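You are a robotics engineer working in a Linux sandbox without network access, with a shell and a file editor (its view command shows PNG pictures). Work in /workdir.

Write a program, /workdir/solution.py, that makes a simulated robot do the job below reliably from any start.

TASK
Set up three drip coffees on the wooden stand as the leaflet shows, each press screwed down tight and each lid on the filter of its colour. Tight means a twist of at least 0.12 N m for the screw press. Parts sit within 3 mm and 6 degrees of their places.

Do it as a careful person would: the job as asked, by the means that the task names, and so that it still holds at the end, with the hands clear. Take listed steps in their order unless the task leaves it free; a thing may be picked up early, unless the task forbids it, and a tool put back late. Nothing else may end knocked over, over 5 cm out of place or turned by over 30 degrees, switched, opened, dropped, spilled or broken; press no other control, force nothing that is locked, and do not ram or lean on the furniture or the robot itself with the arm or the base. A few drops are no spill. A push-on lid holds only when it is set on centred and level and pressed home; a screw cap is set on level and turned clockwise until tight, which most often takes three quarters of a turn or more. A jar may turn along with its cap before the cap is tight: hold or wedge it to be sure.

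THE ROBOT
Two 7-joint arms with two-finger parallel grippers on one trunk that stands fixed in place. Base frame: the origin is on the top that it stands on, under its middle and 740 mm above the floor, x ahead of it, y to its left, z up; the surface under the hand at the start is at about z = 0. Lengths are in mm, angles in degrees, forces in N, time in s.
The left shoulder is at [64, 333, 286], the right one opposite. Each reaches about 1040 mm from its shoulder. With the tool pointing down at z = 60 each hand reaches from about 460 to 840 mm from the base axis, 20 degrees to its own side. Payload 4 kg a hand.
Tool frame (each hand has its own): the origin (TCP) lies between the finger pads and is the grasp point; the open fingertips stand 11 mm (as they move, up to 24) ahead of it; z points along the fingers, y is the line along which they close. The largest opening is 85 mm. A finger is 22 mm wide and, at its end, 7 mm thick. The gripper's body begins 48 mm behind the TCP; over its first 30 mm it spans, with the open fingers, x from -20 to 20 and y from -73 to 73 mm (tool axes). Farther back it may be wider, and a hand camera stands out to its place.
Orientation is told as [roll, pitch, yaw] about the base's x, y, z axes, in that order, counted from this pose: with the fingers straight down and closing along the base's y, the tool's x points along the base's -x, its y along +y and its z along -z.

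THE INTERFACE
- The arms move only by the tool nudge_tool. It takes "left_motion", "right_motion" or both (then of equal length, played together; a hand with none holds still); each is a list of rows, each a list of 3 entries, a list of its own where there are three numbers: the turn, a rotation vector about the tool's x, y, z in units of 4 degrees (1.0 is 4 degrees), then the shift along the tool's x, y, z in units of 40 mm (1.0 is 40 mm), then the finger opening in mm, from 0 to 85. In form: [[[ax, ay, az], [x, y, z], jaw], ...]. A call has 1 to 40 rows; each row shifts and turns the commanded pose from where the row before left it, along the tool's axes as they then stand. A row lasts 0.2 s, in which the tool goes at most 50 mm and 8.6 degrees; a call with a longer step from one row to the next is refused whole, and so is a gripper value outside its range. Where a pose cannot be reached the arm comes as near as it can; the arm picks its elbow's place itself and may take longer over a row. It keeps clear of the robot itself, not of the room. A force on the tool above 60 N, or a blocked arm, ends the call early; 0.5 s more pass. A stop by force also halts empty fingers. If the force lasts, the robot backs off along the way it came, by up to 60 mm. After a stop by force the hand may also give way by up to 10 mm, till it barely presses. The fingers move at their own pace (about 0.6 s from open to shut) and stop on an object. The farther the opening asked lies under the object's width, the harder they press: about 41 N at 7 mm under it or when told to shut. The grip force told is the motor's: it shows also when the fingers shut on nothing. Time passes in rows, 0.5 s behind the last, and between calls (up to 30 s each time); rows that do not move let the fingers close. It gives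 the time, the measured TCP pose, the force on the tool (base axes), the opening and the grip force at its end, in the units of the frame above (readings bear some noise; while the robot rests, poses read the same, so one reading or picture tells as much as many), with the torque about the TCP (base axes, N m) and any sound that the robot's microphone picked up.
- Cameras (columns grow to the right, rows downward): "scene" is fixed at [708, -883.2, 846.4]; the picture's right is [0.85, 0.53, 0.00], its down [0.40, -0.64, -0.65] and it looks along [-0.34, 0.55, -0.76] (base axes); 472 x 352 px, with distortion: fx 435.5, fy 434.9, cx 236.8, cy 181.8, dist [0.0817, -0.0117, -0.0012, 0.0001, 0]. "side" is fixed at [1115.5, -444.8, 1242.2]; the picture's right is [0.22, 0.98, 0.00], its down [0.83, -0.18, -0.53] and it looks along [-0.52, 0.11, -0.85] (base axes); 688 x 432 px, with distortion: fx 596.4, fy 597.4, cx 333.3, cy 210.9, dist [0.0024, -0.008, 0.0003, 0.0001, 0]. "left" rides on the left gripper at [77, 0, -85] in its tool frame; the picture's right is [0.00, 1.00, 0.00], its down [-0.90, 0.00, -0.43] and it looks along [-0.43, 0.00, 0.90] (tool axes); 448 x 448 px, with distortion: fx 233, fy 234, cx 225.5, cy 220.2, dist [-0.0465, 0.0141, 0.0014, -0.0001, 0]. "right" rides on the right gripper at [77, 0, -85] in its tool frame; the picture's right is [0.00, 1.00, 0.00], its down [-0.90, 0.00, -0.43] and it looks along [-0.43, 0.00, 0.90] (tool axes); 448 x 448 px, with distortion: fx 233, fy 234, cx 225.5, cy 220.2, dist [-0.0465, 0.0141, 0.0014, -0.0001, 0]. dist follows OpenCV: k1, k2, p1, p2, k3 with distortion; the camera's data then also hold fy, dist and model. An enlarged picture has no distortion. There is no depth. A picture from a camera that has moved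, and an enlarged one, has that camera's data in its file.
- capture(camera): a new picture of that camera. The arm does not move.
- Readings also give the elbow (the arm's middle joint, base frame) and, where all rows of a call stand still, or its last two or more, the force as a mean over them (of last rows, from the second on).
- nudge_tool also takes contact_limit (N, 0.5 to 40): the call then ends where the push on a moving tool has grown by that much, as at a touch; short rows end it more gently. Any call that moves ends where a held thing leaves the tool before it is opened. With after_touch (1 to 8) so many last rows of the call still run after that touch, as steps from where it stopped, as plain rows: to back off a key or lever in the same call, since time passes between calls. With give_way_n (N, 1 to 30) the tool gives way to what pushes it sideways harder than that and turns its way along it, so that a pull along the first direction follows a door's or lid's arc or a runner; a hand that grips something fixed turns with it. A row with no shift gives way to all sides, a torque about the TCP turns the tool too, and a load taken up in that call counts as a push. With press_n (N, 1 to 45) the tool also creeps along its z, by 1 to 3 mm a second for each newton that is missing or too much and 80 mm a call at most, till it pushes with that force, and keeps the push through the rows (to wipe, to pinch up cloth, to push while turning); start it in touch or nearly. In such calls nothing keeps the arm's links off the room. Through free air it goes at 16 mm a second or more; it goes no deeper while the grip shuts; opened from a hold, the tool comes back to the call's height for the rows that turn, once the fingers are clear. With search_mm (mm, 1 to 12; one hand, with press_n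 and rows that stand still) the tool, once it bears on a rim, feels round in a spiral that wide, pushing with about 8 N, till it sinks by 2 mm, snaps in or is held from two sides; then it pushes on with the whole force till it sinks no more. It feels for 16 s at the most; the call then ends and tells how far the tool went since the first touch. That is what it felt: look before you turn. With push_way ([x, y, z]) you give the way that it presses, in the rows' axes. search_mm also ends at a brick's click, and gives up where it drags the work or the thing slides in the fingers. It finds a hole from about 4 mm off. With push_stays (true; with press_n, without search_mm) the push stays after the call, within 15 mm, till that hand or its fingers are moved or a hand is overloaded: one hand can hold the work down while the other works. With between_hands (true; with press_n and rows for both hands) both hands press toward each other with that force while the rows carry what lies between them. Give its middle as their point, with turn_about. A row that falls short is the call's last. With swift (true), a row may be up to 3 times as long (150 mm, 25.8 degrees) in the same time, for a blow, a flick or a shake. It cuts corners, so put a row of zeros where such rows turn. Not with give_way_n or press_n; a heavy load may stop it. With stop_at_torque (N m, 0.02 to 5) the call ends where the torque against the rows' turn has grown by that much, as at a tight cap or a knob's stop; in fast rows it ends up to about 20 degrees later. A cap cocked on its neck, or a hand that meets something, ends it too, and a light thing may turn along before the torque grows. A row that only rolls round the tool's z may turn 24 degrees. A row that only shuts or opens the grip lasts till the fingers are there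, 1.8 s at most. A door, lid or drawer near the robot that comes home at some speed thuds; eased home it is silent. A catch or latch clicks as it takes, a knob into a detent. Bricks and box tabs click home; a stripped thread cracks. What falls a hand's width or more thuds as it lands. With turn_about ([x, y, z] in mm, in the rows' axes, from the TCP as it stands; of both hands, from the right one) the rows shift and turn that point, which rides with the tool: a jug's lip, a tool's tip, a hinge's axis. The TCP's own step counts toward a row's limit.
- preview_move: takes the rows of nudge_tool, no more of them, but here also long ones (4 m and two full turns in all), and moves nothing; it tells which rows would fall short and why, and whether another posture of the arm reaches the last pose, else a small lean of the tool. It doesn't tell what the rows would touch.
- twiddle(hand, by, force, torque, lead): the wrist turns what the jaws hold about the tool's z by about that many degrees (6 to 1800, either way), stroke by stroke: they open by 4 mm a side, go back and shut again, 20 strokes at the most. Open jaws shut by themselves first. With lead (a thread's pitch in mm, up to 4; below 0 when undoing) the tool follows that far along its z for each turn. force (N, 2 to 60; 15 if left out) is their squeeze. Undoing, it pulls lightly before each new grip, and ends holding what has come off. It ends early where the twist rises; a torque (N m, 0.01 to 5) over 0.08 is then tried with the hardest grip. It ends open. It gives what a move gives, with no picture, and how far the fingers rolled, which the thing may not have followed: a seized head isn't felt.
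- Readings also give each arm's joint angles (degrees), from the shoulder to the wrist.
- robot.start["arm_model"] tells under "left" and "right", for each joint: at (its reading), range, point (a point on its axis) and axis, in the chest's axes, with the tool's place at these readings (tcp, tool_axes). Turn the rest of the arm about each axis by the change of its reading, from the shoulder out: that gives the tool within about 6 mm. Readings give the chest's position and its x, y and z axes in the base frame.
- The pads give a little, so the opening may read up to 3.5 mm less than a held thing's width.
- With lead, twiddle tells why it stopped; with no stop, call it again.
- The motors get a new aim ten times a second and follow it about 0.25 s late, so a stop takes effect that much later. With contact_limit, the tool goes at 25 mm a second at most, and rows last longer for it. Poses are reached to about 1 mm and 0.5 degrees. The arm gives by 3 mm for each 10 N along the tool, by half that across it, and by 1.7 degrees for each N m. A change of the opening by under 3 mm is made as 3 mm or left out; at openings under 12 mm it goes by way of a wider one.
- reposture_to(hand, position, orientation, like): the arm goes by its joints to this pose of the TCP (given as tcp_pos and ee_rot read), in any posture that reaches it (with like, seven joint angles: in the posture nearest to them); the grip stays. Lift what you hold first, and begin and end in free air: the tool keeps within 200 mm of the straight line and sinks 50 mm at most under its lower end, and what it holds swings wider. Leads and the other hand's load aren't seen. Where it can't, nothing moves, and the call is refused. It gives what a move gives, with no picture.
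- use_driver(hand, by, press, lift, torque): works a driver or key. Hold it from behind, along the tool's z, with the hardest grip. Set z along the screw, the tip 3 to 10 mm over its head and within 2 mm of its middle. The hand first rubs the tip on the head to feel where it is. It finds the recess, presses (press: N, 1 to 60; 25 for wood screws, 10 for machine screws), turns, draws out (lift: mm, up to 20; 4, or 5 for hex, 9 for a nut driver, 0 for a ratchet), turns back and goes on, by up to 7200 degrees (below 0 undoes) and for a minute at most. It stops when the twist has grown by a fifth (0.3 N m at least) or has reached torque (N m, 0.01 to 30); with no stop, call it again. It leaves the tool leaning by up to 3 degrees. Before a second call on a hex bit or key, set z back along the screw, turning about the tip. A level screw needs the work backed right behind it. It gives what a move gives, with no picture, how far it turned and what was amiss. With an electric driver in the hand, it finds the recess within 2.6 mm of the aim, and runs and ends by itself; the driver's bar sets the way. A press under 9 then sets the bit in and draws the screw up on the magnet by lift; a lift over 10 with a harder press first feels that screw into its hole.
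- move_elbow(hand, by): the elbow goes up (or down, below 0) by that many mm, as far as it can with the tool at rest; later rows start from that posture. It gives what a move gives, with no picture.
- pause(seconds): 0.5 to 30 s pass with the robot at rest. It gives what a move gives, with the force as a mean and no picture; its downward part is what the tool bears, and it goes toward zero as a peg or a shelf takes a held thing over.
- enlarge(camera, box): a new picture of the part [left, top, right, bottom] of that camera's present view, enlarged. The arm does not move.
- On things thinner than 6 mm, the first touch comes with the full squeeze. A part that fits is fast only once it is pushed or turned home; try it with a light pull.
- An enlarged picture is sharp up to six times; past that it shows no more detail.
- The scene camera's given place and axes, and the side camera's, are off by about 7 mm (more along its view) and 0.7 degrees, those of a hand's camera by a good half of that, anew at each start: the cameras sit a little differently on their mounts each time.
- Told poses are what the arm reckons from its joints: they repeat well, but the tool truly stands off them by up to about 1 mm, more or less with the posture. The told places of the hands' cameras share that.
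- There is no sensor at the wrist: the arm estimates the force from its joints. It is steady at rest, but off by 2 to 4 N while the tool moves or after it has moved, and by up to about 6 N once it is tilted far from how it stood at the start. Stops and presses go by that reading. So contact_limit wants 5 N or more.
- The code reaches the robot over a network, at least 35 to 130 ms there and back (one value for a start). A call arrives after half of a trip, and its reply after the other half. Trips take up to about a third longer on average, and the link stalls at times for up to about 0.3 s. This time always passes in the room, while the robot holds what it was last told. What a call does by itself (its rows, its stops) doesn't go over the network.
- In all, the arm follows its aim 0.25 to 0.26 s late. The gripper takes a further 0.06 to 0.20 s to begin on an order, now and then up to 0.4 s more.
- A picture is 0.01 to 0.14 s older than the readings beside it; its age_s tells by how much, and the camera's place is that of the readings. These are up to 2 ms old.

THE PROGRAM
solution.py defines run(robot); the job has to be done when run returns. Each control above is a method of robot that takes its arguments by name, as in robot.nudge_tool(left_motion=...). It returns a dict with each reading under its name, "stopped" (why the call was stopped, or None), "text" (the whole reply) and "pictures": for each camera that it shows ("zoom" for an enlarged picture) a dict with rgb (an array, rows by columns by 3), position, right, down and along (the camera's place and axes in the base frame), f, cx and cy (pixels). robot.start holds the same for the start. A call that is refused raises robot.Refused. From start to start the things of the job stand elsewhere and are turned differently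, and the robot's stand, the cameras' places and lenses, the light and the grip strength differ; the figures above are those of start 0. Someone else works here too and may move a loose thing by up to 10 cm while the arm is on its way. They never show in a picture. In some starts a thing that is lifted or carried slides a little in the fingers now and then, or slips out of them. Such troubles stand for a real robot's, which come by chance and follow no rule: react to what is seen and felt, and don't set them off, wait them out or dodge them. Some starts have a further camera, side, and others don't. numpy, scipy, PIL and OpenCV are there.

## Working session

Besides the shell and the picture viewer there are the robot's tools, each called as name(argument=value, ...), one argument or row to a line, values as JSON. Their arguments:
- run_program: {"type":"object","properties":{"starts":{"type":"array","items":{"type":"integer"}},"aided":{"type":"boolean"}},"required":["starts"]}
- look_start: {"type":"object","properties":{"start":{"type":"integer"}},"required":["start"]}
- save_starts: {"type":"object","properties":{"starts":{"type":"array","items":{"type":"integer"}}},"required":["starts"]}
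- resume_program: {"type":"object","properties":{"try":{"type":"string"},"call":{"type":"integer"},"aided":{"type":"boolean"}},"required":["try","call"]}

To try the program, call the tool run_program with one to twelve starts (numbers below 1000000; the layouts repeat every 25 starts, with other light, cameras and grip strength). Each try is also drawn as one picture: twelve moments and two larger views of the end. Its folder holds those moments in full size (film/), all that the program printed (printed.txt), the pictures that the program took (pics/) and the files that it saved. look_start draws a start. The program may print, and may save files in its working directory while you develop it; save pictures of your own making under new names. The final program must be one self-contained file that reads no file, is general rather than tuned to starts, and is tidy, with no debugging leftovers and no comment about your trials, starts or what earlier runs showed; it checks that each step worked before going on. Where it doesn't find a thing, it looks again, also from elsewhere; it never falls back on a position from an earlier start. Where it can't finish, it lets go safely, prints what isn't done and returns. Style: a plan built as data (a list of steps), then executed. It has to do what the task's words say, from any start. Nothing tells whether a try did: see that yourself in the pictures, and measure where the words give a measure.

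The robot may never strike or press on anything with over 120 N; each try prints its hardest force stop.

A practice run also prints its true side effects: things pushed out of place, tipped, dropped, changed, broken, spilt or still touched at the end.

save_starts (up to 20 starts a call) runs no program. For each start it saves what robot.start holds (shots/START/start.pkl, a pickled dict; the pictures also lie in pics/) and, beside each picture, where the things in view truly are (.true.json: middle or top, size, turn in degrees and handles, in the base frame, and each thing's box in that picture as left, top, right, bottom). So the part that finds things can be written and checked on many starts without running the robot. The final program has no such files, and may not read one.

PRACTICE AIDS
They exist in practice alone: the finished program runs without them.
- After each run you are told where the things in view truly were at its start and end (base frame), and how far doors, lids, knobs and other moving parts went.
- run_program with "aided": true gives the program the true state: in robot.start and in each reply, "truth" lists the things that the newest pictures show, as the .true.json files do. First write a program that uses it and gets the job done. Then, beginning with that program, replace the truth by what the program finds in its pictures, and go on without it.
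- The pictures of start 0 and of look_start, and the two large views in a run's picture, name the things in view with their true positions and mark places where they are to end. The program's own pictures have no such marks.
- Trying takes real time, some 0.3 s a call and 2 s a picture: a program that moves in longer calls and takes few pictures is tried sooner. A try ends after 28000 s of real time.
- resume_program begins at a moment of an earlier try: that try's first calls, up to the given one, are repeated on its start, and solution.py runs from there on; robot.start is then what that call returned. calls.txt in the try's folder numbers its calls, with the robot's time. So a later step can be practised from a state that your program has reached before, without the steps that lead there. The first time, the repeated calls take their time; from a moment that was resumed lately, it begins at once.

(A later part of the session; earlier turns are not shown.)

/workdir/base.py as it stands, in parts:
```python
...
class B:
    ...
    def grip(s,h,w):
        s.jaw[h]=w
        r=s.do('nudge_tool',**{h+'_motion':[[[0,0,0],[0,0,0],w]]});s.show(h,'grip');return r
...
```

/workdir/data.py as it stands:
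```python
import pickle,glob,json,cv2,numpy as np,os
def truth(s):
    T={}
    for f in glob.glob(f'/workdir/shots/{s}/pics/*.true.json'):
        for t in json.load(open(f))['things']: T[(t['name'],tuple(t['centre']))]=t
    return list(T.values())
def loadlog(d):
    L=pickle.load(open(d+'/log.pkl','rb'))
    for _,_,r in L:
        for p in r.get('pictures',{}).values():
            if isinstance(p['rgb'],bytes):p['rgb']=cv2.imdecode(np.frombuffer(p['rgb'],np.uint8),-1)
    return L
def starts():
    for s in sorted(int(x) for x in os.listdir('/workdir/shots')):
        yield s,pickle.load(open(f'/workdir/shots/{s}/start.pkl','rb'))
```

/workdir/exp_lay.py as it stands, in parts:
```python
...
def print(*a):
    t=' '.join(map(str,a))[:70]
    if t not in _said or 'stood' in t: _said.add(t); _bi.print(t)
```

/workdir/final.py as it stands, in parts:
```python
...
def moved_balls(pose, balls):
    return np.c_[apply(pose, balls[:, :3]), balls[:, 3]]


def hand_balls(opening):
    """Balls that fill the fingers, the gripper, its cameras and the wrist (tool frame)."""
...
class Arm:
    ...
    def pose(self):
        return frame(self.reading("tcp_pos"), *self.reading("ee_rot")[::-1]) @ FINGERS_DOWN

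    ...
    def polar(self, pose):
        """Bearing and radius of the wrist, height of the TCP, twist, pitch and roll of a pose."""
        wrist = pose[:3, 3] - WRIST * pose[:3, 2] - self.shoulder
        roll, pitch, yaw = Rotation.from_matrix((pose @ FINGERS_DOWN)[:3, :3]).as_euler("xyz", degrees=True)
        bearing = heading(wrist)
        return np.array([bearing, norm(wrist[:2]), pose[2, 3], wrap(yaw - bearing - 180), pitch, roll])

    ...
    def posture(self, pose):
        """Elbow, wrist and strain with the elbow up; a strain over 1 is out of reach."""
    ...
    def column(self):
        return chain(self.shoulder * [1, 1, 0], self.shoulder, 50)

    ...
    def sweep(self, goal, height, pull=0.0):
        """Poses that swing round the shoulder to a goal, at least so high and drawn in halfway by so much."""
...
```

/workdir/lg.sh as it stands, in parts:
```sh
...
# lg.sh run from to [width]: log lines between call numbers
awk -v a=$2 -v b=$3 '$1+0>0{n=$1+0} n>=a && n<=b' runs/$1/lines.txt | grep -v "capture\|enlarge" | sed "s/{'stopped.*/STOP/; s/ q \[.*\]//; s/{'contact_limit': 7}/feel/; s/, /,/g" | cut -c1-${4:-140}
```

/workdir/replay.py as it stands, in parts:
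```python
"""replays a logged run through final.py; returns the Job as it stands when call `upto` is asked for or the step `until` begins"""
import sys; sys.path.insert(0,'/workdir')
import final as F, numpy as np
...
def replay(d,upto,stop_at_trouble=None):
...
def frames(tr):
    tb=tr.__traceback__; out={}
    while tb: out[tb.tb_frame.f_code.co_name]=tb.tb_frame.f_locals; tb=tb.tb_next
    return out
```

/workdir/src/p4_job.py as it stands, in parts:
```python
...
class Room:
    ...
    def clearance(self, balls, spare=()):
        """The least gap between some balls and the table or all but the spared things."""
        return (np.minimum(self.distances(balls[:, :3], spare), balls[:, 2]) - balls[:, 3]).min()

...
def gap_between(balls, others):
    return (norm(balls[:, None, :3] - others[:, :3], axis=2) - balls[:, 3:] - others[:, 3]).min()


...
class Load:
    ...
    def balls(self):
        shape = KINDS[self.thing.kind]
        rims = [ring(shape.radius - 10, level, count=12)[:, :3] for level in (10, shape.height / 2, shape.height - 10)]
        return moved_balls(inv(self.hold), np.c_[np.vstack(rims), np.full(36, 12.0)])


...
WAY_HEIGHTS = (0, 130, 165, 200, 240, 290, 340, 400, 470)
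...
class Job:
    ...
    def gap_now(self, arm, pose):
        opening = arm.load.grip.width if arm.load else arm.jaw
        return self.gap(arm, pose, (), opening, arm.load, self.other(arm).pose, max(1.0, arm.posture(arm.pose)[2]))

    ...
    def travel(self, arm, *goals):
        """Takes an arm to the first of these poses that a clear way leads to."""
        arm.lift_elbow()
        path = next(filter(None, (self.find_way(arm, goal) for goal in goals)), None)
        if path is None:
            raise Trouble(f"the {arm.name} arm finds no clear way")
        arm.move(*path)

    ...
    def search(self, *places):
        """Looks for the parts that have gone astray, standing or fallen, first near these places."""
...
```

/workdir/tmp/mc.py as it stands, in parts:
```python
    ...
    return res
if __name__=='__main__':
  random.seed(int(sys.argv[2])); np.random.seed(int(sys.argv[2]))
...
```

```bash
cd /workdir && cat > tmp/why.py <<'E'
import sys; sys.path.insert(0,'/workdir')
from replay import *
np.set_printoptions(precision=0,suppress=True,linewidth=200)
def parts(job,arm,pose):
    opening = arm.load.grip.width if arm.load else arm.jaw
    other=job.other(arm); load=arm.load
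    hand = F.moved_balls(pose, np.vstack([F.hand_balls(opening), load.balls]) if load else F.hand_balls(opening))
    links=arm.links(pose); balls=np.vstack([hand,links])
    return ' '.join(f'{k} {v}' for k,v in dict(strain=round(arm.posture(pose)[2],2),room_h=round(job.room.clearance(hand)),room_l=round(job.room.clearance(links)),mast=round(F.gap_between(balls,F.MAST)-10),other=round(F.gap_between(balls,other.balls(other.pose))-10),col=round(F.gap_between(hand,arm.column())-10)).items())
if __name__=='__main__':
    job,tr=replay(sys.argv[1],99999,sys.argv[2] if len(sys.argv)>2 else 'no clear way')
    fr=frames(tr); print(list(fr))
    L=fr['travel']; arm=L['arm']; print(arm.name,arm.polar(arm.pose),len(L['goals']),'goals; other',job.other(arm).pose[:3,3])
    print('start',parts(job,arm,arm.pose))
    for goal in L['goals'][:2]:
        print('goal',arm.polar(goal),parts(job,arm,goal))
        for h in F.WAY_HEIGHTS[1::2]:
          for pull in (0,120,-120,240):
            path=arm.sweep(goal,h,pull)
            g=[job.gap_now(arm,p) for p in path]; i=int(np.argmin(g))
            print(h,pull,len(path),i,round(g[i],1),arm.polar(path[i]),parts(job,arm,path[i]))
E
python3 tmp/why.py 031_start102; python3 tmp/why.py 031_start100
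```

```text
stopped at 241 trouble
['attempt', 'set_in_place', 'take', 'visit', 'park', 'travel']
left [-58. 684. 183.  -2.   8.   0.] 1 goals; other [ 158. -600.  372.]
start strain 0.98 room_h 22 room_l 263 mast 187 other 234 col 582
goal [ 70. 290. 370.   0.   0.   0.] strain 0.47 room_h 35 room_l 77 mast 237 other 499 col 227
130 0 48 31 -134.6 [ 21. 440. 228.  -1.   3.   0.] strain 0.14 room_h -135 room_l -78 mast 257 other 544 col 323
130 120 44 18 -61.5 [-15. 469. 183.  -1.   5.   0.] strain 0.2 room_h -61 room_l 75 mast 257 other 506 col 357
130 -120 52 30 -221.8 [ 18. 546. 219.  -1.   3.   0.] strain 0.47 room_h -222 room_l -167 mast 257 other 544 col 429
130 240 43 18 -18.2 [-18. 407. 183.  -1.   5.   0.] strain 0.3 room_h -18 room_l 127 mast 257 other 495 col 296
200 0 49 32 -134.6 [ 21. 440. 240.  -1.   3.   0.] strain 0.14 room_h -135 room_l -78 mast 257 other 544 col 325
200 120 45 34 -56.2 [ 30. 338. 264.  -1.   2.   0.] strain 0.21 room_h -56 room_l 3 mast 257 other 544 col 228
200 -120 53 31 -221.8 [ 18. 546. 233.  -1.   3.   0.] strain 0.49 room_h -222 room_l -167 mast 257 other 544 col 430
200 240 44 19 -9.8 [-18. 407. 200.  -1.   5.   0.] strain 0.24 room_h -10 room_l 127 mast 257 other 495 col 297
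290 0 51 35 -134.7 [ 22. 438. 310.  -1.   3.   0.] strain 0.26 room_h -135 room_l -78 mast 257 other 544 col 339
290 120 47 37 -56.3 [ 32. 336. 322.  -1.   2.   0.] strain 0.22 room_h -56 room_l 3 mast 257 other 537 col 247
290 -120 56 34 -221.8 [ 18. 546. 305.  -1.   3.   0.] strain 0.64 room_h -222 room_l -167 mast 257 other 544 col 442
290 240 46 41 3.2 [ 49. 276. 343.  -0.   1.   0.] strain 0.33 room_h 3 room_l 59 mast 228 other 495 col 202
400 0 57 39 -134.7 [ 22. 438. 400.  -1.   3.   0.] strain 0.57 room_h -135 room_l -78 mast 257 other 544 col 374
400 120 52 41 -56.0 [ 33. 334. 400.  -1.   2.   0.] strain 0.52 room_h -56 room_l 3 mast 257 other 532 col 285
400 -120 61 37 -221.7 [ 16. 556. 400.  -1.   3.   0.] strain 0.92 room_h -222 room_l -168 mast 257 other 544 col 482
400 240 51 44 2.8 [ 47. 274. 400.  -0.   1.   0.] strain 0.54 room_h 3 room_l 60 mast 224 other 492 col 235
stopped at 585 trouble
['attempt', 'set_in_place', 'take', 'visit', 'travel']
left [ 70. 288. 373.   0.   0.   0.] 3 goals; other [ 160. -602.  369.]
start strain 0.47 room_h 41 room_l 84 mast 235 other 502 col 228
goal [-69. 675. 179. -62.  22.  -0.] strain 0.91 room_h 125 room_l 278 mast 147 other 58 col 588
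130 0 51 12 -113.1 [ 29. 403. 258. -18.   7.   0.] strain 0.19 room_h -113 room_l -53 mast 257 other 545 col 304
130 120 47 7 -48.0 [ 37. 323. 282. -14.   5.   0.] strain 0.25 room_h -48 room_l 17 mast 257 other 544 col 229
130 -120 56 18 -187.0 [ 23. 501. 241. -21.   8.   0.] strain 0.33 room_h -187 room_l -134 mast 257 other 545 col 402
130 240 45 4 2.0 [ 45. 272. 304. -11.   4.   0.] strain 0.3 room_h 2 room_l 68 mast 233 other 506 col 186
200 0 52 12 -113.1 [ 29. 403. 271. -18.   7.   0.] strain 0.19 room_h -113 room_l -53 mast 257 other 545 col 307
200 120 47 7 -48.1 [ 35. 325. 286. -15.   6.   0.] strain 0.23 room_h -48 room_l 17 mast 257 other 544 col 233
200 -120 57 18 -187.0 [ 23. 501. 256. -21.   8.   0.] strain 0.36 room_h -187 room_l -134 mast 257 other 545 col 404
200 240 46 4 2.0 [ 45. 272. 311. -11.   4.   0.] strain 0.3 room_h 2 room_l 68 mast 231 other 504 col 190
290 0 54 12 -113.0 [ 27. 408. 322. -19.   7.   0.] strain 0.18 room_h -113 room_l -55 mast 257 other 545 col 327
290 120 50 7 -48.1 [ 35. 325. 331. -15.   6.   0.] strain 0.23 room_h -48 room_l 17 mast 257 other 536 col 251
290 -120 59 17 -186.9 [ 24. 497. 318. -21.   7.   0.] strain 0.49 room_h -187 room_l -132 mast 257 other 545 col 413
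290 240 48 3 2.2 [ 48. 274. 347.  -9.   4.   0.] strain 0.32 room_h 2 room_l 67 mast 226 other 499 col 209
400 0 59 13 -113.0 [ 27. 408. 400. -19.   7.   0.] strain 0.46 room_h -113 room_l -55 mast 257 other 545 col 360
400 120 54 7 -47.9 [ 37. 323. 400. -14.   5.   0.] strain 0.45 room_h -48 room_l 18 mast 257 other 531 col 283
400 -120 64 18 -186.9 [ 24. 497. 400. -21.   7.   0.] strain 0.71 room_h -187 room_l -132 mast 257 other 545 col 441
400 240 52 4 1.9 [ 47. 273. 400. -10.   4.   0.] strain 0.49 room_h 2 room_l 67 mast 223 other 496 col 238
goal [-69. 675. 229. -62.  22.  -0.] strain 0.98 room_h 173 room_l 294 mast 148 other 59 col 596
130 0 51 12 -113.1 [ 29. 403. 288. -18.   7.   0.] strain 0.19 room_h -113 room_l -53 mast 257 other 545 col 311
130 120 46 7 -48.1 [ 35. 325. 301. -15.   6.   0.] strain 0.23 room_h -48 room_l 17 mast 257 other 541 col 238
130 -120 55 17 -186.9 [ 24. 497. 277. -21.   7.   0.] strain 0.39 room_h -187 room_l -132 mast 257 other 545 col 404
130 240 44 3 2.2 [ 48. 274. 329.  -9.   4.   0.] strain 0.32 room_h 2 room_l 67 mast 229 other 501 col 199
200 0 51 12 -113.1 [ 29. 403. 288. -18.   7.   0.] strain 0.19 room_h -113 room_l -53 mast 257 other 545 col 311
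200 120 46 7 -48.1 [ 35. 325. 301. -15.   6.   0.] strain 0.23 room_h -48 room_l 17 mast 257 other 541 col 238
200 -120 55 17 -186.9 [ 24. 497. 277. -21.   7.   0.] strain 0.39 room_h -187 room_l -132 mast 257 other 545 col 404
200 240 44 3 2.2 [ 48. 274. 329.  -9.   4.   0.] strain 0.32 room_h 2 room_l 67 mast 229 other 501 col 199
290 0 53 12 -113.0 [ 27. 408. 322. -19.   7.   0.] strain 0.18 room_h -113 room_l -55 mast 257 other 545 col 327
290 120 49 7 -48.1 [ 35. 325. 331. -15.   6.   0.] strain 0.23 room_h -48 room_l 17 mast 257 other 536 col 251
290 -120 58 17 -186.9 [ 24. 497. 318. -21.   7.   0.] strain 0.49 room_h -187 room_l -132 mast 257 other 545 col 413
290 240 47 3 2.2 [ 48. 274. 347.  -9.   4.   0.] strain 0.32 room_h 2 room_l 67 mast 226 other 499 col 209
400 0 57 13 -113.0 [ 27. 408. 400. -19.   7.   0.] strain 0.46 room_h -113 room_l -55 mast 257 other 545 col 360
400 120 52 7 -47.9 [ 37. 323. 400. -14.   5.   0.] strain 0.45 room_h -48 room_l 18 mast 257 other 531 col 283
400 -120 62 18 -186.9 [ 24. 497. 400. -21.   7.   0.] strain 0.71 room_h -187 room_l -132 mast 257 other 545 col 441
400 240 50 4 1.9 [ 47. 273. 400. -10.   4.   0.] strain 0.49 room_h 2 room_l 67 mast 223 other 496 col 238
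```

```bash
cd /workdir && grep -n "###\|## \|choose \|ear_turn" runs/031_start109/lines.txt | awk '/press., 1/{f=1} f' | cut -c1-130 | head -70
```

```text
616:### set_in_place ('press', 1) cpu 67
617:  # choose right press [453.2,-209.9,0.0] yaw -4 tilt 0.0 w 6.8 polar [ 15. 454.  58. -19.  -8.   0.]
634:### TROUBLE the right arm was stopped: stopped in row 4 (right hand): the held thing left the tool; the commanded pose is now 
635:### recover  cpu 70
649:### set_in_place ('press', 1) cpu 71
650:  # choose left press [465.0,-199.9,0.0] yaw 4 tilt 0.0 w 6.8 polar [-53. 667.  56.  56.   0.   0.]
672:  # ear_turn -15.8 TRUE [298.0, -209.0] z89.0 yaw -16.0 tilt 0
685:### screw_down (1,) cpu 77
690:  # ear_turn -15.3 TRUE [298.0, -209.0] z89.0 yaw -16.0 tilt 0
777:  # ear_turn -36.4 TRUE [297.0, -208.0] z89.0 yaw -36.0 tilt 0
786:  # ear_turn -46.2 TRUE [298.0, -209.0] z89.0 yaw -44.0 tilt 0
790:  # ear_turn 60.8 TRUE [297.0, -209.0] z89.0 yaw -120.0 tilt 0
791:## tighten -0.157
875:### TROUBLE the press takes a twist of only 0.08 N m
876:### recover  cpu 78
878:### screw_down (1,) cpu 78
882:  # ear_turn 0.1 TRUE [297.0, -210.0] z89.0 yaw 180.0 tilt 0
891:  # ear_turn -9.7 TRUE [297.0, -210.0] z89.0 yaw 170.0 tilt 0
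900:  # ear_turn 80.9 TRUE [298.0, -209.0] z89.0 yaw 81.0 tilt 0
901:## tighten 0.0
985:### TROUBLE the press takes a twist of only -0.04 N m
986:### recover  cpu 79
988:### screw_down (1,) cpu 79
992:  # ear_turn 14.7 TRUE [296.0, -211.0] z89.0 yaw 14.0 tilt 0
1007:  # ear_turn -85.5 TRUE [297.0, -210.0] z89.0 yaw -85.0 tilt 0
1011:  # ear_turn 5.8 TRUE [296.0, -211.0] z89.0 yaw -175.0 tilt 0
1012:## tighten -0.13
1110:### TROUBLE the press takes a twist of only 0.02 N m
1111:### recover  cpu 80
1113:### screw_down (1,) cpu 80
1118:  # ear_turn -59.5 TRUE [296.0, -211.0] z89.0 yaw 119.0 tilt 0
1127:  # ear_turn -71.2 TRUE [296.0, -210.0] z89.0 yaw 109.0 tilt 0
1131:  # ear_turn 22.0 TRUE [297.0, -211.0] z89.0 yaw 19.0 tilt 0
1132:## tighten 0.0
1229:### TROUBLE the press takes a twist of only -0.03 N m
1230:### recover  cpu 81
1232:### screw_down (1,) cpu 81
1237:  # ear_turn -47.5 TRUE [295.0, -211.0] z89.0 yaw -47.0 tilt 0
1247:  # ear_turn -56.7 TRUE [296.0, -211.0] z89.0 yaw -57.0 tilt 0
1251:  # ear_turn 34.9 TRUE [295.0, -212.0] z89.0 yaw -147.0 tilt 0
1252:## tighten 0.0
1349:### TROUBLE the press takes a twist of only -0.00 N m
1350:### recover  cpu 82
1352:### screw_down (1,) cpu 82
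1356:  # ear_turn -32.1 TRUE [294.0, -211.0] z89.0 yaw 148.0 tilt 0
1365:  # ear_turn -42.1 TRUE [296.0, -211.0] z89.0 yaw 138.0 tilt 0
1369:  # ear_turn 49.4 TRUE [295.0, -212.0] z89.0 yaw 48.0 tilt 0
1370:## tighten 0.0
1454:### TROUBLE the press takes a twist of only 0.01 N m
1455:### recover  cpu 83
1457:### screw_down (1,) cpu 83
1462:  # ear_turn -18.1 TRUE [293.0, -212.0] z89.0 yaw -18.0 tilt 0
1471:  # ear_turn 16.5 TRUE [294.0, -211.0] z89.0 yaw -28.0 tilt 0
1475:  # ear_turn 63.5 TRUE [294.0, -212.0] z89.0 yaw -118.0 tilt 0
1476:## tighten 0.0
1560:### TROUBLE the press takes a twist of only -0.01 N m
1561:### recover  cpu 84
1563:### screw_down (1,) cpu 84
1568:  # ear_turn -3.4 TRUE [293.0, -211.0] z89.0 yaw 176.0 tilt 0
1577:  # ear_turn -13.3 TRUE [294.0, -211.0] z89.0 yaw 166.0 tilt 0
1585:  # ear_turn 77.1 TRUE [293.0, -211.0] z89.0 yaw 77.0 tilt 0
1586:## tighten 0.0
1670:### TROUBLE the press takes a twist of only -0.00 N m
1671:### recover  cpu 85
1673:### screw_down (1,) cpu 85
1677:  # ear_turn 11.0 TRUE [292.0, -212.0] z89.0 yaw 11.0 tilt 0
1692:  # ear_turn -88.8 TRUE [292.0, -210.0] z89.0 yaw -89.0 tilt 0
1696:  # ear_turn 2.3 TRUE [292.0, -212.0] z89.0 yaw -179.0 tilt 0
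1697:## tighten -0.13
1795:### TROUBLE the press takes a twist of only 0.06 N m
```

```bash
cd /workdir && sed -n 685,875p runs/031_start109/lines.txt | grep -v "locate\|enlarge" | sed "s/{'press_n': \([0-9.]*\)}/P\1/; s/{'contact_limit': 7}/feel/; s/nudge //; s/, /,/g" | cut -c1-150 | awk 'NR<28 || NR>84'
```

```text
### screw_down (1,) cpu 77
527 l 21  t 849.4 [334.0,230.6,370.0] [-0.1,-0.2,160.1] F [0.3,2.6,-2.2] Tz 0.0 w 85.0 0.1 q [24,2,-2] 
529 r 19  t 854.1 [296.1,-208.8,228.9] [0.1,0.0,-152.8] F [2.1,-1.0,2.3] Tz -0.2 w 85.0 0.0 q [-32,1,0] 
  # ear_turn -15.3 TRUE [298.0,-209.0] z89.0 yaw -16.0 tilt 0
532 r 15  t 858.4 [297.3,-209.6,216.9] [0.0,0.2,-59.7] F [0.3,-1.1,0.9] Tz -0.11 w 85.0 0.0 q [-34,2,92] 
533 r 1  t 859.7 [297.9,-209.4,191.9] [0.2,0.3,-59.8] F [1.1,-1.8,1.6] Tz -0.09 w 20.3 0.0 q [-34,4,90] 
534 r 4 feel t 861.1 [297.3,-208.8,172.2] [0.1,0.3,-59.8] F [0.8,-2.4,3.2] Tz -0.1 w 20.3 0.1 q [-37,7,86] 
535 r 1  t 862.2 [297.6,-209.7,172.1] [-0.2,-0.2,-59.8] F [1.2,-3.4,3.0] Tz -0.15 w 6.6 21.9 q [-37,8,85] 
536 r 5 P10.0 t 863.9 [297.8,-208.0,172.1] [-0.2,-0.2,-69.8] F [0.1,-3.3,10.5] Tz -0.01 w 6.6 21.9 q [-36,7,75] 
537 r 9 P10.0 t 867.0 [297.7,-208.5,171.8] [-0.1,0.0,-159.6] F [-1.1,-2.8,10.3] Tz -0.08 w 6.6 21.8 q [-22,4,-11] 
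538 r 9 P10.0 t 870.1 [297.7,-208.5,171.5] [-0.1,0.1,115.1] F [1.3,0.3,7.4] Tz -0.21 w 6.6 21.7 q [-11,2,-94] 
539 r 3  t 871.5 [297.0,-209.4,192.4] [-0.1,0.1,115.0] F [0.3,-1.1,0.9] Tz -0.1 w 19.9 0.1 q [-11,1,-93] 
540 r 10  t 874.8 [297.5,-209.9,192.0] [-0.3,0.2,-64.9] F [1.2,-1.5,1.5] Tz -0.24 w 19.9 0.0 q [-96,41,37] 
541 r 5 feel t 876.4 [296.9,-209.8,171.5] [-0.4,0.2,-65.0] F [0.9,-1.7,2.2] Tz -0.11 w 19.9 0.0 q [-92,43,35] 
542 r 1  t 877.5 [297.1,-209.8,171.8] [-0.3,0.1,-65.0] F [1.5,-1.5,2.3] Tz -0.18 w 6.6 21.9 q [-92,43,35] 
543 r 5 P10.0 t 879.1 [297.8,-208.7,171.7] [0.0,0.1,-69.5] F [-0.8,-2.2,9.9] Tz -0.16 w 6.6 22.1 q [-91,42,31] 
544 r 9 P10.0 t 882.2 [297.8,-209.1,171.3] [-0.1,0.1,-159.7] F [0.5,-1.5,9.8] Tz -0.09 w 6.6 21.4 q [-65,19,-28] 
545 r 9 P10.0 t 885.3 [298.2,-209.0,170.9] [-0.1,0.1,115.1] F [-0.5,-2.6,9.0] Tz -0.17 w 6.6 21.5 q [-41,9,-102] 
546 r 3  t 886.8 [296.5,-210.3,191.6] [0.0,0.1,115.0] F [0.6,-1.5,0.6] Tz -0.43 w 19.9 0.1 q [-41,5,-98] 
547 r 10  t 890.0 [298.0,-208.7,190.7] [-0.1,0.3,-64.8] F [0.3,-0.5,0.8] Tz -0.15 w 19.9 0.0 q [-102,46,27] 
548 r 4 feel t 891.4 [297.3,-209.7,171.0] [-0.1,0.2,-64.9] F [1.2,-1.3,1.5] Tz -0.12 w 19.9 0.1 q [-99,49,26] 
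549 r 1  t 892.6 [297.1,-209.5,171.1] [-0.1,0.2,-64.9] F [1.2,-1.4,1.6] Tz -0.13 w 6.6 22.3 q [-99,49,26] 
550 r 5 P10.0 t 894.3 [298.2,-208.2,170.9] [-0.1,0.1,-69.5] F [0.4,-2.6,14.7] Tz -0.14 w 6.6 21.3 q [-97,48,22] 
551 r 9 P10.0 t 897.4 [298.6,-209.1,170.4] [-0.1,0.1,-159.8] F [-0.4,-0.9,9.6] Tz -0.16 w 6.6 21.7 q [-74,27,-38] 
552 r 9 P10.0 t 900.5 [297.5,-209.0,169.9] [-0.3,0.1,115.3] F [1.1,-2.2,12.9] Tz -0.2 w 6.6 21.7 q [-47,11,-104] 
553 r 3  t 902.0 [295.8,-210.3,191.1] [-0.2,0.1,115.3] F [1.2,-2.2,1.7] Tz -0.25 w 19.9 0.1 q [-48,7,-99] 
554 r 10  t 905.1 [297.5,-208.9,189.3] [-0.1,0.3,-64.9] F [-0.2,-2.3,1.5] Tz -0.12 w 19.9 0.1 q [-104,49,23] 
612 r 1  t 1029.4 [298.1,-209.8,165.2] [-0.1,0.1,-65.2] F [2.5,-0.8,2.5] Tz -0.28 w 6.6 21.6 q [-102,53,18] 
613 r 5 P10.0 t 1031.0 [297.8,-208.8,165.1] [0.0,0.0,-68.6] F [1.2,-3.7,10.0] Tz -0.28 w 6.6 21.8 q [-102,53,16] 
614 r 9 P10.0 t 1034.2 [297.0,-208.4,164.7] [-0.1,-0.1,-159.0] F [0.3,-1.1,9.6] Tz -0.24 w 6.6 21.9 q [-81,35,-47] 
  # ear_turn -36.4 TRUE [297.0,-208.0] z89.0 yaw -36.0 tilt 0
616 r 9 P10.0 t 1037.6 [298.0,-208.7,164.4] [-0.1,0.0,115.4] F [0.7,-0.8,10.4] Tz -0.17 w 7.0 21.6 q [-52,15,-108] 
617 r 3  t 1039.6 [297.7,-209.9,186.1] [-0.1,0.0,115.3] F [0.2,-0.8,-0.2] Tz -0.32 w 19.9 0.1 q [-54,10,-103] 
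618 r 10  t 1042.8 [297.7,-209.1,185.4] [-0.1,-0.2,-64.5] F [0.3,-0.6,1.8] Tz -0.3 w 19.9 0.0 q [-106,51,20] 
619 r 4 feel t 1044.2 [297.0,-208.7,165.8] [-0.1,-0.2,-64.7] F [0.8,-1.6,2.6] Tz -0.16 w 19.9 0.1 q [-103,54,18] 
620 r 1  t 1045.5 [297.0,-208.7,165.8] [-0.1,-0.2,-64.7] F [1.1,-1.5,2.5] Tz -0.17 w 7.0 22.2 q [-103,54,18] 
621 r 5 P10.0 t 1047.1 [297.9,-208.8,165.8] [0.1,-0.1,-68.4] F [0.6,0.5,9.0] Tz -0.18 w 6.6 22.2 q [-102,53,15] 
  # ear_turn -46.2 TRUE [298.0,-209.0] z89.0 yaw -44.0 tilt 0
623 r 9 P10.0 t 1050.5 [297.7,-208.4,164.3] [0.1,0.0,-158.5] F [1.9,-1.6,9.2] Tz -0.25 w 7.0 21.7 q [-81,36,-48] 
  # ear_turn 60.8 TRUE [297.0,-209.0] z89.0 yaw -120.0 tilt 0
## tighten -0.157
625 r 5 P18.333333333333336 t 1052.4 [297.8,-208.6,164.2] [0.1,0.0,-158.5] F [1.3,-0.4,17.8] Tz -0.23 w 7.0 21.8 q [-81,36,-48] 
626 r 5 P26.666666666666668 t 1054.1 [298.0,-208.4,164.1] [0.1,0.1,-158.5] F [1.0,-1.9,26.7] Tz -0.19 w 6.6 21.5 q [-81,36,-48] 
627 r 5 P35.0 t 1055.7 [297.7,-208.4,164.0] [0.1,0.3,-158.6] F [1.7,-2.1,35.4] Tz -0.26 w 6.6 21.4 q [-81,36,-48] 
628 r 4 P35.0 t 1057.4 [297.8,-208.4,163.9] [0.2,0.3,171.7] F [1.4,-1.4,33.9] Tz -0.05 w 7.0 21.5 q [-71,27,-67] 
629 r 2 P35.0 t 1058.5 [297.6,-208.6,163.9] [0.1,0.3,164.9] F [2.2,-2.2,37.7] Tz -0.1 w 7.0 21.8 q [-69,25,-71] 
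630 r 2 P35.0 t 1059.5 [297.3,-209.3,164.0] [-0.1,0.2,157.7] F [2.0,-1.4,34.6] Tz -0.09 w 7.0 21.5 q [-67,23,-76] 
631 r 2 P35.0 t 1060.5 [297.0,-209.3,164.0] [-0.2,0.3,150.9] F [3.3,-3.4,34.1] Tz -0.11 w 7.0 22.1 q [-64,21,-81] 
632 r 2 P35.0 t 1061.6 [296.9,-209.5,164.0] [-0.2,0.3,143.7] F [2.4,-1.0,33.1] Tz -0.03 w 7.0 21.8 q [-62,20,-86] 
633 r 2 P35.0 t 1062.6 [296.9,-209.2,164.0] [-0.2,0.3,136.7] F [2.2,-2.3,36.6] Tz 0.03 w 7.0 21.9 q [-59,18,-91] 
634 r 2 P35.0 t 1063.6 [297.2,-209.0,164.0] [-0.2,0.3,129.9] F [1.6,-2.4,35.9] Tz 0.0 w 7.0 21.9 q [-57,17,-96] 
635 r 2 P35.0 t 1064.7 [296.9,-209.1,164.0] [-0.2,0.3,122.8] F [1.0,-1.8,35.2] Tz -0.07 w 7.0 21.7 q [-54,16,-102] 
636 r 2 P35.0 t 1065.7 [297.0,-208.8,164.0] [-0.3,0.2,115.9] F [2.2,-0.4,35.2] Tz 0.05 w 7.0 21.3 q [-52,15,-108] 
637 r 5 P26.666666666666664 t 1067.3 [296.8,-208.9,164.0] [-0.2,0.2,115.5] F [2.7,-0.9,28.9] Tz -0.15 w 7.0 21.9 q [-52,14,-108] 
638 r 5 P18.333333333333332 t 1069.0 [296.3,-209.2,163.9] [-0.3,0.2,115.4] F [4.4,0.6,19.2] Tz -0.24 w 7.0 21.5 q [-52,14,-108] 
639 r 5 P10.0 t 1070.6 [295.3,-210.1,164.2] [-0.2,0.1,115.4] F [3.2,0.1,9.6] Tz -0.27 w 7.0 21.8 q [-52,14,-108] 
640 r 3  t 1072.2 [294.3,-211.2,185.7] [0.2,0.2,115.4] F [0.9,-0.9,-0.3] Tz -0.22 w 19.9 0.0 q [-53,10,-102] 
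641 r 10  t 1075.4 [297.5,-209.3,185.1] [-0.1,0.2,-64.9] F [0.9,-2.6,1.1] Tz -0.29 w 19.9 0.0 q [-103,49,24] 
642 r 4 feel t 1076.8 [297.6,-209.1,164.8] [-0.1,0.3,-64.8] F [1.1,-1.4,1.7] Tz -0.17 w 19.9 0.0 q [-100,52,22] 
643 r 1  t 1077.9 [297.5,-209.2,164.9] [-0.1,0.3,-64.8] F [1.0,-1.5,1.8] Tz -0.17 w 6.6 21.6 q [-100,52,22] 
644 r 5 P8.75 t 1079.5 [297.7,-208.9,164.8] [-0.1,0.2,-64.8] F [0.4,-2.4,7.4] Tz -0.17 w 6.6 21.9 q [-100,52,22] 
645 r 5 P17.5 t 1081.1 [297.6,-208.9,164.7] [0.0,0.2,-64.8] F [0.6,-3.1,18.3] Tz -0.21 w 6.6 21.7 q [-100,52,22] 
646 r 5 P26.25 t 1082.8 [298.1,-209.1,164.2] [0.0,0.3,-64.8] F [-1.4,-3.5,26.0] Tz -0.23 w 6.6 21.8 q [-100,52,22] 
647 r 5 P35.0 t 1084.4 [298.1,-208.9,164.0] [0.1,0.2,-64.8] F [-1.1,-3.9,34.4] Tz -0.17 w 6.6 21.6 q [-100,52,22] 
648 r 2 P35.0 t 1085.4 [297.6,-208.7,164.0] [0.2,0.2,-71.2] F [1.0,-3.2,34.4] Tz 0.0 w 7.0 21.3 q [-99,51,17] 
649 r 2 P35.0 t 1086.6 [297.7,-209.0,163.9] [0.4,0.4,-78.3] F [1.0,-1.8,34.0] Tz -0.08 w 7.0 21.1 q [-97,50,12] 
650 r 2 P35.0 t 1087.6 [297.6,-209.4,163.9] [0.3,0.4,-85.4] F [0.8,-0.3,33.9] Tz -0.13 w 7.0 21.8 q [-96,49,6] 
651 r 2 P35.0 t 1088.6 [296.8,-209.1,163.9] [0.2,0.4,-92.1] F [1.6,-0.9,34.3] Tz 0.07 w 7.0 21.8 q [-95,48,1] 
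652 r 2 P35.0 t 1089.7 [296.9,-209.6,163.9] [0.2,0.5,-99.4] F [1.6,-0.6,35.1] Tz 0.01 w 7.0 21.9 q [-93,47,-4] 
653 r 2 P35.0 t 1090.7 [297.0,-209.9,163.9] [0.1,0.5,-106.0] F [0.8,-0.7,35.3] Tz -0.12 w 7.0 21.7 q [-92,45,-8] 
654 r 2 P35.0 t 1091.7 [297.6,-210.3,163.8] [0.0,0.5,-113.3] F [1.4,-1.1,35.1] Tz 0.02 w 7.0 22.0 q [-90,44,-13] 
655 r 2 P35.0 t 1092.8 [297.3,-209.4,164.0] [0.1,0.4,-120.1] F [1.7,-2.5,34.9] Tz -0.02 w 7.0 22.2 q [-88,42,-18] 
656 r 7 P44.0 t 1095.0 [297.7,-208.3,163.8] [0.2,0.3,-150.1] F [-1.1,-2.3,46.0] Tz 0.02 w 7.0 22.0 q [-80,34,-38] 
657 r 2 P44.0 t 1096.2 [297.8,-208.8,163.8] [0.0,0.6,-157.3] F [-0.1,-1.0,46.9] Tz 0.09 w 7.0 21.4 q [-78,32,-42] 
658 r 2 P44.0 t 1097.2 [297.2,-209.3,163.8] [0.0,0.7,-164.1] F [1.6,-1.0,41.6] Tz 0.01 w 7.0 20.7 q [-76,30,-46] 
659 r 2 P44.0 t 1098.5 [296.7,-209.8,163.8] [-0.2,0.8,-171.2] F [0.5,-0.5,41.6] Tz 0.07 w 7.0 22.0 q [-74,28,-51] 
660 r 2 P44.0 t 1099.5 [296.8,-209.7,163.8] [-0.1,0.6,-178.1] F [1.3,-1.5,43.0] Tz -0.06 w 7.0 21.8 q [-71,26,-55] 
661 r 2 P44.0 t 1100.6 [296.7,-209.3,163.8] [-0.5,0.6,174.8] F [-0.1,0.5,43.3] Tz -0.09 w 7.0 22.0 q [-69,24,-60] 
662 r 2 P44.0 t 1101.6 [296.3,-210.0,163.9] [-0.5,0.6,168.0] F [-0.5,0.7,43.5] Tz 0.0 w 7.0 22.0 q [-67,22,-64] 
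663 r 2 P44.0 t 1102.6 [296.6,-209.8,163.9] [-0.4,0.5,160.9] F [1.0,-0.9,42.8] Tz -0.05 w 7.0 21.7 q [-64,21,-70] 
664 r 2 P44.0 t 1103.7 [296.5,-209.4,163.8] [-0.6,0.5,153.8] F [2.5,-1.8,42.3] Tz -0.11 w 7.0 21.7 q [-61,19,-75] 
665 r 2 P44.0 t 1104.7 [296.8,-209.0,163.8] [-0.4,0.6,147.0] F [0.6,-3.7,45.0] Tz -0.03 w 7.0 21.4 q [-58,18,-80] 
666 r 2 P44.0 t 1106.0 [296.7,-209.7,163.8] [-0.7,0.5,139.9] F [2.2,-2.1,45.7] Tz 0.05 w 7.0 21.8 q [-56,16,-85] 
667 r 2 P44.0 t 1107.0 [296.8,-209.8,163.8] [-0.8,0.3,133.0] F [1.9,-1.2,44.8] Tz 0.0 w 7.0 21.9 q [-54,15,-91] 
668 r 2 P44.0 t 1108.1 [296.1,-209.3,163.8] [-0.8,0.3,125.9] F [0.2,-1.8,44.8] Tz 0.0 w 7.0 21.2 q [-52,14,-97] 
669 r 2 P44.0 t 1109.1 [296.4,-209.4,163.8] [-0.8,0.2,118.9] F [0.3,-1.2,43.8] Tz -0.08 w 7.0 21.8 q [-49,13,-103] 
670 r 5 P35.5 t 1110.7 [296.3,-209.6,163.8] [-0.8,0.1,118.6] F [0.8,0.0,37.6] Tz -0.22 w 7.0 21.3 q [-49,13,-103] 
671 r 5 P27.0 t 1112.4 [296.2,-209.8,163.9] [-0.7,0.0,118.5] F [1.2,0.2,28.5] Tz -0.31 w 7.0 21.5 q [-49,12,-102] 
672 r 5 P18.5 t 1114.0 [295.6,-210.2,163.8] [-0.6,0.1,118.4] F [2.9,-0.1,20.9] Tz -0.29 w 7.0 21.2 q [-49,12,-102] 
673 r 5 P10.0 t 1115.7 [295.2,-210.4,164.0] [-0.4,0.0,118.3] F [2.6,-0.6,10.4] Tz -0.21 w 7.0 22.0 q [-49,12,-102] 
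674 r 3  t 1117.1 [292.6,-211.0,185.6] [0.0,0.1,118.3] F [1.5,-1.7,0.2] Tz -0.34 w 19.9 0.0 q [-50,8,-98] 
675 r 10  t 1120.2 [298.3,-209.7,185.4] [0.1,0.4,-61.7] F [1.7,-1.2,2.6] Tz -0.28 w 19.9 0.1 q [-105,50,24] 
676 r 4 feel t 1121.7 [297.5,-209.0,165.7] [0.1,0.4,-61.9] F [1.2,-0.9,1.1] Tz -0.34 w 19.9 0.0 q [-102,53,22] 
677 r 1  t 1122.9 [297.3,-209.1,165.6] [0.1,-0.1,-61.9] F [0.7,-0.7,1.2] Tz -0.31 w 6.6 21.7 q [-102,53,22] 
678 r 5 P8.8 t 1124.5 [297.2,-208.9,165.5] [0.1,-0.2,-61.9] F [-0.5,-1.7,9.4] Tz -0.31 w 6.6 21.5 q [-102,53,22] 
679 r 5 P17.6 t 1126.2 [297.3,-208.5,165.4] [0.1,-0.2,-61.9] F [-1.4,-2.9,17.8] Tz -0.31 w 6.6 21.7 q [-102,53,22] 
680 r 5 P26.400000000000002 t 1127.8 [297.7,-208.9,164.4] [0.1,-0.1,-61.9] F [-2.2,-2.9,26.0] Tz -0.31 w 6.6 21.8 q [-102,53,22] 
681 r 5 P35.2 t 1129.7 [297.6,-208.7,164.1] [0.2,-0.2,-61.9] F [-2.5,-4.3,33.5] Tz -0.36 w 6.6 21.0 q [-102,53,22] 
682 r 5 P44.0 t 1131.3 [297.5,-208.5,164.0] [0.4,-0.3,-61.9] F [-1.3,-5.0,43.8] Tz -0.29 w 6.6 22.5 q [-101,53,22] 
683 r 2 P44.0 t 1132.3 [296.9,-207.8,163.8] [0.4,-0.1,-67.9] F [0.3,-4.7,43.9] Tz 0.07 w 7.0 21.7 q [-100,52,17] 
684 r 2 P44.0 t 1133.4 [297.3,-208.2,163.8] [0.2,0.1,-75.2] F [-1.4,-2.8,46.1] Tz -0.08 w 7.0 21.7 q [-99,52,12] 
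685 r 2 P44.0 t 1134.4 [297.5,-208.7,163.9] [0.3,0.3,-82.1] F [1.5,-1.8,41.9] Tz -0.02 w 7.0 21.6 q [-98,51,7] 
686 r 4 P44.0 t 1136.0 [297.6,-209.5,163.9] [0.4,0.6,-112.0] F [1.9,-0.9,41.8] Tz -0.01 w 7.0 21.5 q [-92,46,-15] 
687 r 2 P44.0 t 1137.1 [297.2,-209.6,163.9] [0.3,0.5,-119.2] F [2.2,-0.3,43.6] Tz -0.08 w 7.0 21.5 q [-90,44,-20] 
688 r 2 P44.0 t 1138.1 [297.1,-209.6,163.9] [0.4,0.6,-126.0] F [1.1,-0.9,44.4] Tz -0.11 w 7.0 21.7 q [-88,43,-24] 
689 r 2 P44.0 t 1139.1 [296.3,-209.9,164.0] [0.1,0.7,-133.1] F [1.7,-0.5,43.7] Tz 0.04 w 7.0 21.9 q [-87,41,-29] 
690 r 2 P44.0 t 1140.2 [296.6,-209.8,164.0] [0.2,0.7,-139.7] F [0.6,0.3,43.7] Tz -0.06 w 7.0 21.7 q [-85,39,-34] 
691 r 2 P44.0 t 1141.2 [297.0,-209.0,164.0] [0.1,0.5,-147.2] F [0.5,-0.4,44.7] Tz -0.14 w 7.0 21.6 q [-83,37,-38] 
692 r 2 P44.0 t 1142.4 [296.7,-209.3,164.0] [0.0,0.9,-154.1] F [1.4,-0.7,46.7] Tz -0.05 w 7.0 22.1 q [-81,35,-43] 
693 r 2 P44.0 t 1143.4 [296.6,-209.5,164.0] [0.1,0.6,-161.1] F [0.0,-2.1,42.2] Tz -0.11 w 7.0 22.1 q [-79,33,-47] 
694 r 2 P44.0 t 1144.4 [296.7,-209.0,164.0] [0.0,0.7,-168.1] F [0.2,-0.7,45.4] Tz -0.06 w 7.0 21.1 q [-77,31,-52] 
695 r 2 P44.0 t 1145.7 [297.3,-209.8,163.9] [-0.2,0.6,-175.2] F [2.7,-0.2,43.1] Tz -0.07 w 7.0 21.5 q [-74,29,-56] 
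696 r 2 P44.0 t 1146.7 [297.1,-209.7,163.9] [-0.3,0.7,177.9] F [1.4,-1.7,42.8] Tz -0.15 w 7.0 21.8 q [-72,27,-60] 
697 r 2 P44.0 t 1147.8 [296.3,-209.5,163.7] [-0.4,0.7,171.0] F [1.5,-1.5,42.0] Tz -0.03 w 7.0 22.3 q [-70,25,-65] 
698 r 2 P44.0 t 1148.9 [296.5,-209.3,163.7] [-0.2,0.6,164.0] F [0.5,-1.0,47.6] Tz -0.07 w 7.0 21.8 q [-67,23,-70] 
699 r 2 P44.0 t 1150.1 [296.2,-209.4,163.7] [-0.4,0.6,156.9] F [0.2,-1.4,42.7] Tz 0.0 w 7.0 21.8 q [-65,21,-74] 
700 r 2 P44.0 t 1151.1 [296.9,-209.0,163.7] [-0.6,0.5,149.8] F [1.0,-2.1,45.7] Tz 0.04 w 7.0 22.1 q [-62,20,-80] 
701 r 2 P44.0 t 1152.2 [296.5,-209.8,163.7] [-0.4,0.5,143.0] F [2.0,-1.7,41.5] Tz 0.0 w 7.0 21.4 q [-60,18,-85] 
702 r 2 P44.0 t 1153.2 [296.6,-209.5,163.7] [-0.6,0.4,136.1] F [1.3,-2.1,44.1] Tz 0.03 w 7.0 21.8 q [-57,17,-90] 
703 r 5 P35.5 t 1154.9 [296.4,-209.7,163.7] [-0.7,0.3,135.8] F [2.4,-1.2,34.8] Tz -0.1 w 7.0 22.2 q [-57,17,-90] 
704 r 5 P27.0 t 1156.5 [296.5,-209.9,163.8] [-0.6,0.3,135.7] F [2.6,-0.8,28.7] Tz -0.14 w 7.0 21.8 q [-57,16,-90] 
705 r 5 P18.5 t 1158.2 [295.7,-210.1,164.0] [-0.5,0.2,135.6] F [4.0,-1.2,20.2] Tz -0.14 w 7.0 21.3 q [-57,16,-90] 
706 r 5 P10.0 t 1159.9 [295.4,-210.3,164.2] [-0.4,0.1,135.5] F [3.6,-1.5,12.3] Tz -0.24 w 6.6 21.8 q [-57,16,-90] 
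707 r 3  t 1161.5 [293.4,-211.4,185.0] [0.0,0.1,135.5] F [1.3,-2.7,1.1] Tz -0.42 w 19.9 0.1 q [-59,11,-84] 
### TROUBLE the press takes a twist of only 0.08 N m
```

```bash
cd /workdir && cat > tmp/tw.py <<'E'
import re,sys,glob,numpy as np
out=[]
for f in sorted(glob.glob('runs/027_*/lines.txt')+glob.glob('runs/031_*/lines.txt')):
    seg=None; segs=[]
    for l in open(f):
        if l.startswith('### '):
            seg=[] if 'screw_down' in l else None
            if seg is not None: segs.append(seg)
        elif seg is not None: seg.append(l)
    row=[]
    for seg in segs:
        free=[];idle=[];hard=[];t=False;lastyaw=None;n0=0
        for l in seg:
            if l.startswith('## tighten'): t=True; n0=len(free)
            if l.startswith('## align'): break
            m=re.search(r'nudge . (\d+) (.*?) t [\d.]+ \[.*?\] \[.*?, .*?, (.*?)\] F .* Tz (\S+) w (\S+)',l)
            if not m: continue
            n,opt,yaw,tz,w=int(m[1]),m[2],float(m[3]),float(m[4]),float(m[5])
            if 15<w<25: free.append(tz)
            elif 'press_n' in opt and not t and n>=8: idle.append(tz)
            elif t and n==2 and len(hard)<16: hard.append(tz)
        if hard: row.append(f"free {np.mean(free):+.2f}/{np.mean(free[-9:]):+.2f}({len(free)}) idle {np.mean(idle or [0]):+.2f} tw {np.mean(hard)-np.mean(free):.2f}/{np.mean(hard)-np.mean(free[-9:]):.2f}")
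    print(f[5:-10],' | '.join(row[:4]))
E
python3 tmp/tw.py
```

```text
027_start50 free +0.12/+0.10(41) idle +0.15 tw 0.23/0.25 | free +0.13/+0.10(41) idle +0.15 tw 0.23/0.26 | free +0.16/+0.12(44) idle +0.18 tw 0.18/0.22
027_start51 free +0.03/+0.03(41) idle +0.03 tw 0.20/0.19 | free +0.03/+0.04(41) idle +0.06 tw 0.21/0.20
027_start52 free +0.11/+0.12(41) idle +0.11 tw 0.22/0.21 | free +0.11/+0.12(41) idle +0.11 tw 0.23/0.22 | free +0.11/+0.11(41) idle +0.13 tw 0.25/0.25
027_start53 free -0.03/-0.07(44) idle -0.02 tw 0.16/0.20 | free -0.04/-0.03(41) idle -0.06 tw 0.21/0.20 | free -0.04/-0.01(41) idle -0.05 tw 0.23/0.20
027_start54 free +0.04/+0.04(41) idle +0.04 tw 0.20/0.21 | free +0.03/+0.01(41) idle +0.05 tw 0.21/0.23 | free -0.01/-0.01(41) idle -0.00 tw 0.20/0.20
027_start55 free -0.04/-0.02(41) idle -0.03 tw 0.22/0.20 | free -0.05/-0.06(44) idle -0.03 tw 0.29/0.30 | free -0.05/-0.10(47) idle -0.03 tw 0.18/0.22
027_start56 free +0.06/+0.04(41) idle +0.07 tw 0.20/0.21 | free +0.05/+0.03(41) idle +0.05 tw 0.22/0.24 | free +0.04/+0.03(41) idle +0.07 tw 0.22/0.23
027_start57 free -0.02/-0.04(41) idle +0.01 tw 0.24/0.26 | free +0.00/-0.00(44) idle +0.03 tw 0.19/0.20 | free +0.03/+0.01(41) idle +0.05 tw 0.18/0.20
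027_start58 free +0.11/+0.09(41) idle +0.10 tw 0.19/0.21 | free +0.13/+0.10(41) idle +0.13 tw 0.17/0.21 | free +0.12/+0.10(41) idle +0.16 tw 0.20/0.21
027_start59 free +0.16/+0.14(44) idle +0.17 tw 0.19/0.21 | free +0.15/+0.12(41) idle +0.20 tw 0.19/0.21 | free +0.13/+0.16(44) idle +0.16 tw 0.20/0.17
027_start60 free +0.06/+0.05(41) idle +0.10 tw 0.19/0.20 | free +0.06/+0.07(44) idle +0.08 tw 0.24/0.23 | free +0.05/-0.00(44) idle +0.07 tw 0.20/0.25
027_start62 free -0.05/-0.06(44) idle -0.03 tw 0.22/0.23 | free -0.06/-0.05(41) idle -0.05 tw 0.24/0.24
031_start100 free -0.02/-0.03(44) idle +0.02 tw 0.21/0.21 | free +0.00/+0.01(44) idle +0.01 tw 0.23/0.22 | free +0.02/+0.04(47) idle +0.04 tw 0.20/0.19
031_start102 free -0.00/+0.02(44) idle +0.00 tw 0.15/0.13 | free -0.00/-0.06(44) idle +0.02 tw 0.20/0.26
031_start103 free -0.03/-0.04(41) idle +0.00 tw 0.21/0.22 | free -0.05/-0.07(41) idle -0.01 tw 0.22/0.25 | free -0.04/-0.03(41) idle -0.01 tw 0.22/0.21
031_start104 free -0.00/-0.01(44) idle +0.02 tw 0.19/0.19 | free -0.05/-0.08(41) idle -0.05 tw 0.23/0.26 | free -0.09/-0.10(41) idle -0.06 tw 0.25/0.26
031_start105 free +0.10/+0.08(44) idle +0.12 tw 0.22/0.24 | free +0.10/+0.09(47) idle +0.12 tw 0.21/0.23 | free +0.09/+0.08(47) idle +0.09 tw 0.18/0.20
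031_start106 free +0.01/-0.04(44) idle +0.05 tw 0.19/0.24 | free -0.04/-0.05(41) idle -0.02 tw 0.20/0.21 | free -0.04/-0.08(44) idle -0.03 tw 0.18/0.22
031_start107 free -0.07/-0.06(41) idle -0.04 tw 0.23/0.22 | free -0.04/-0.08(44) idle -0.01 tw 0.18/0.22 | free -0.05/-0.07(44) idle -0.00 tw 0.18/0.20
031_start108 free +0.01/-0.03(41) idle -0.01 tw 0.23/0.26 | free +0.00/+0.04(44) idle +0.04 tw 0.19/0.16 | free +0.03/-0.04(44) idle +0.01 tw 0.19/0.25
031_start109 free -0.15/-0.14(44) idle -0.16 tw 0.19/0.18 | free -0.23/-0.28(45) idle -0.19 tw 0.20/0.24 | free -0.24/-0.24(12) idle -0.27 tw 0.15/0.15 | free -0.26/-0.27(15) idle -0.28 tw 0.17/0.18
031_start111 free -0.02/-0.02(8) idle +0.08 tw 0.20/0.20 | free -0.02/-0.05(44) idle -0.01 tw 0.18/0.21 | free +0.02/-0.02(44) idle +0.01 tw 0.23/0.27
031_start51 free +0.02/+0.01(41) idle +0.05 tw 0.22/0.23 | free +0.03/+0.04(41) idle +0.05 tw 0.23/0.23 | free +0.01/-0.01(41) idle +0.02 tw 0.21/0.22
031_start62 free -0.04/-0.06(41) idle -0.04 tw 0.22/0.23 | free -0.06/-0.06(41) idle -0.04 tw 0.23/0.24 | free -0.08/-0.11(44) idle -0.04 tw 0.22/0.26
```

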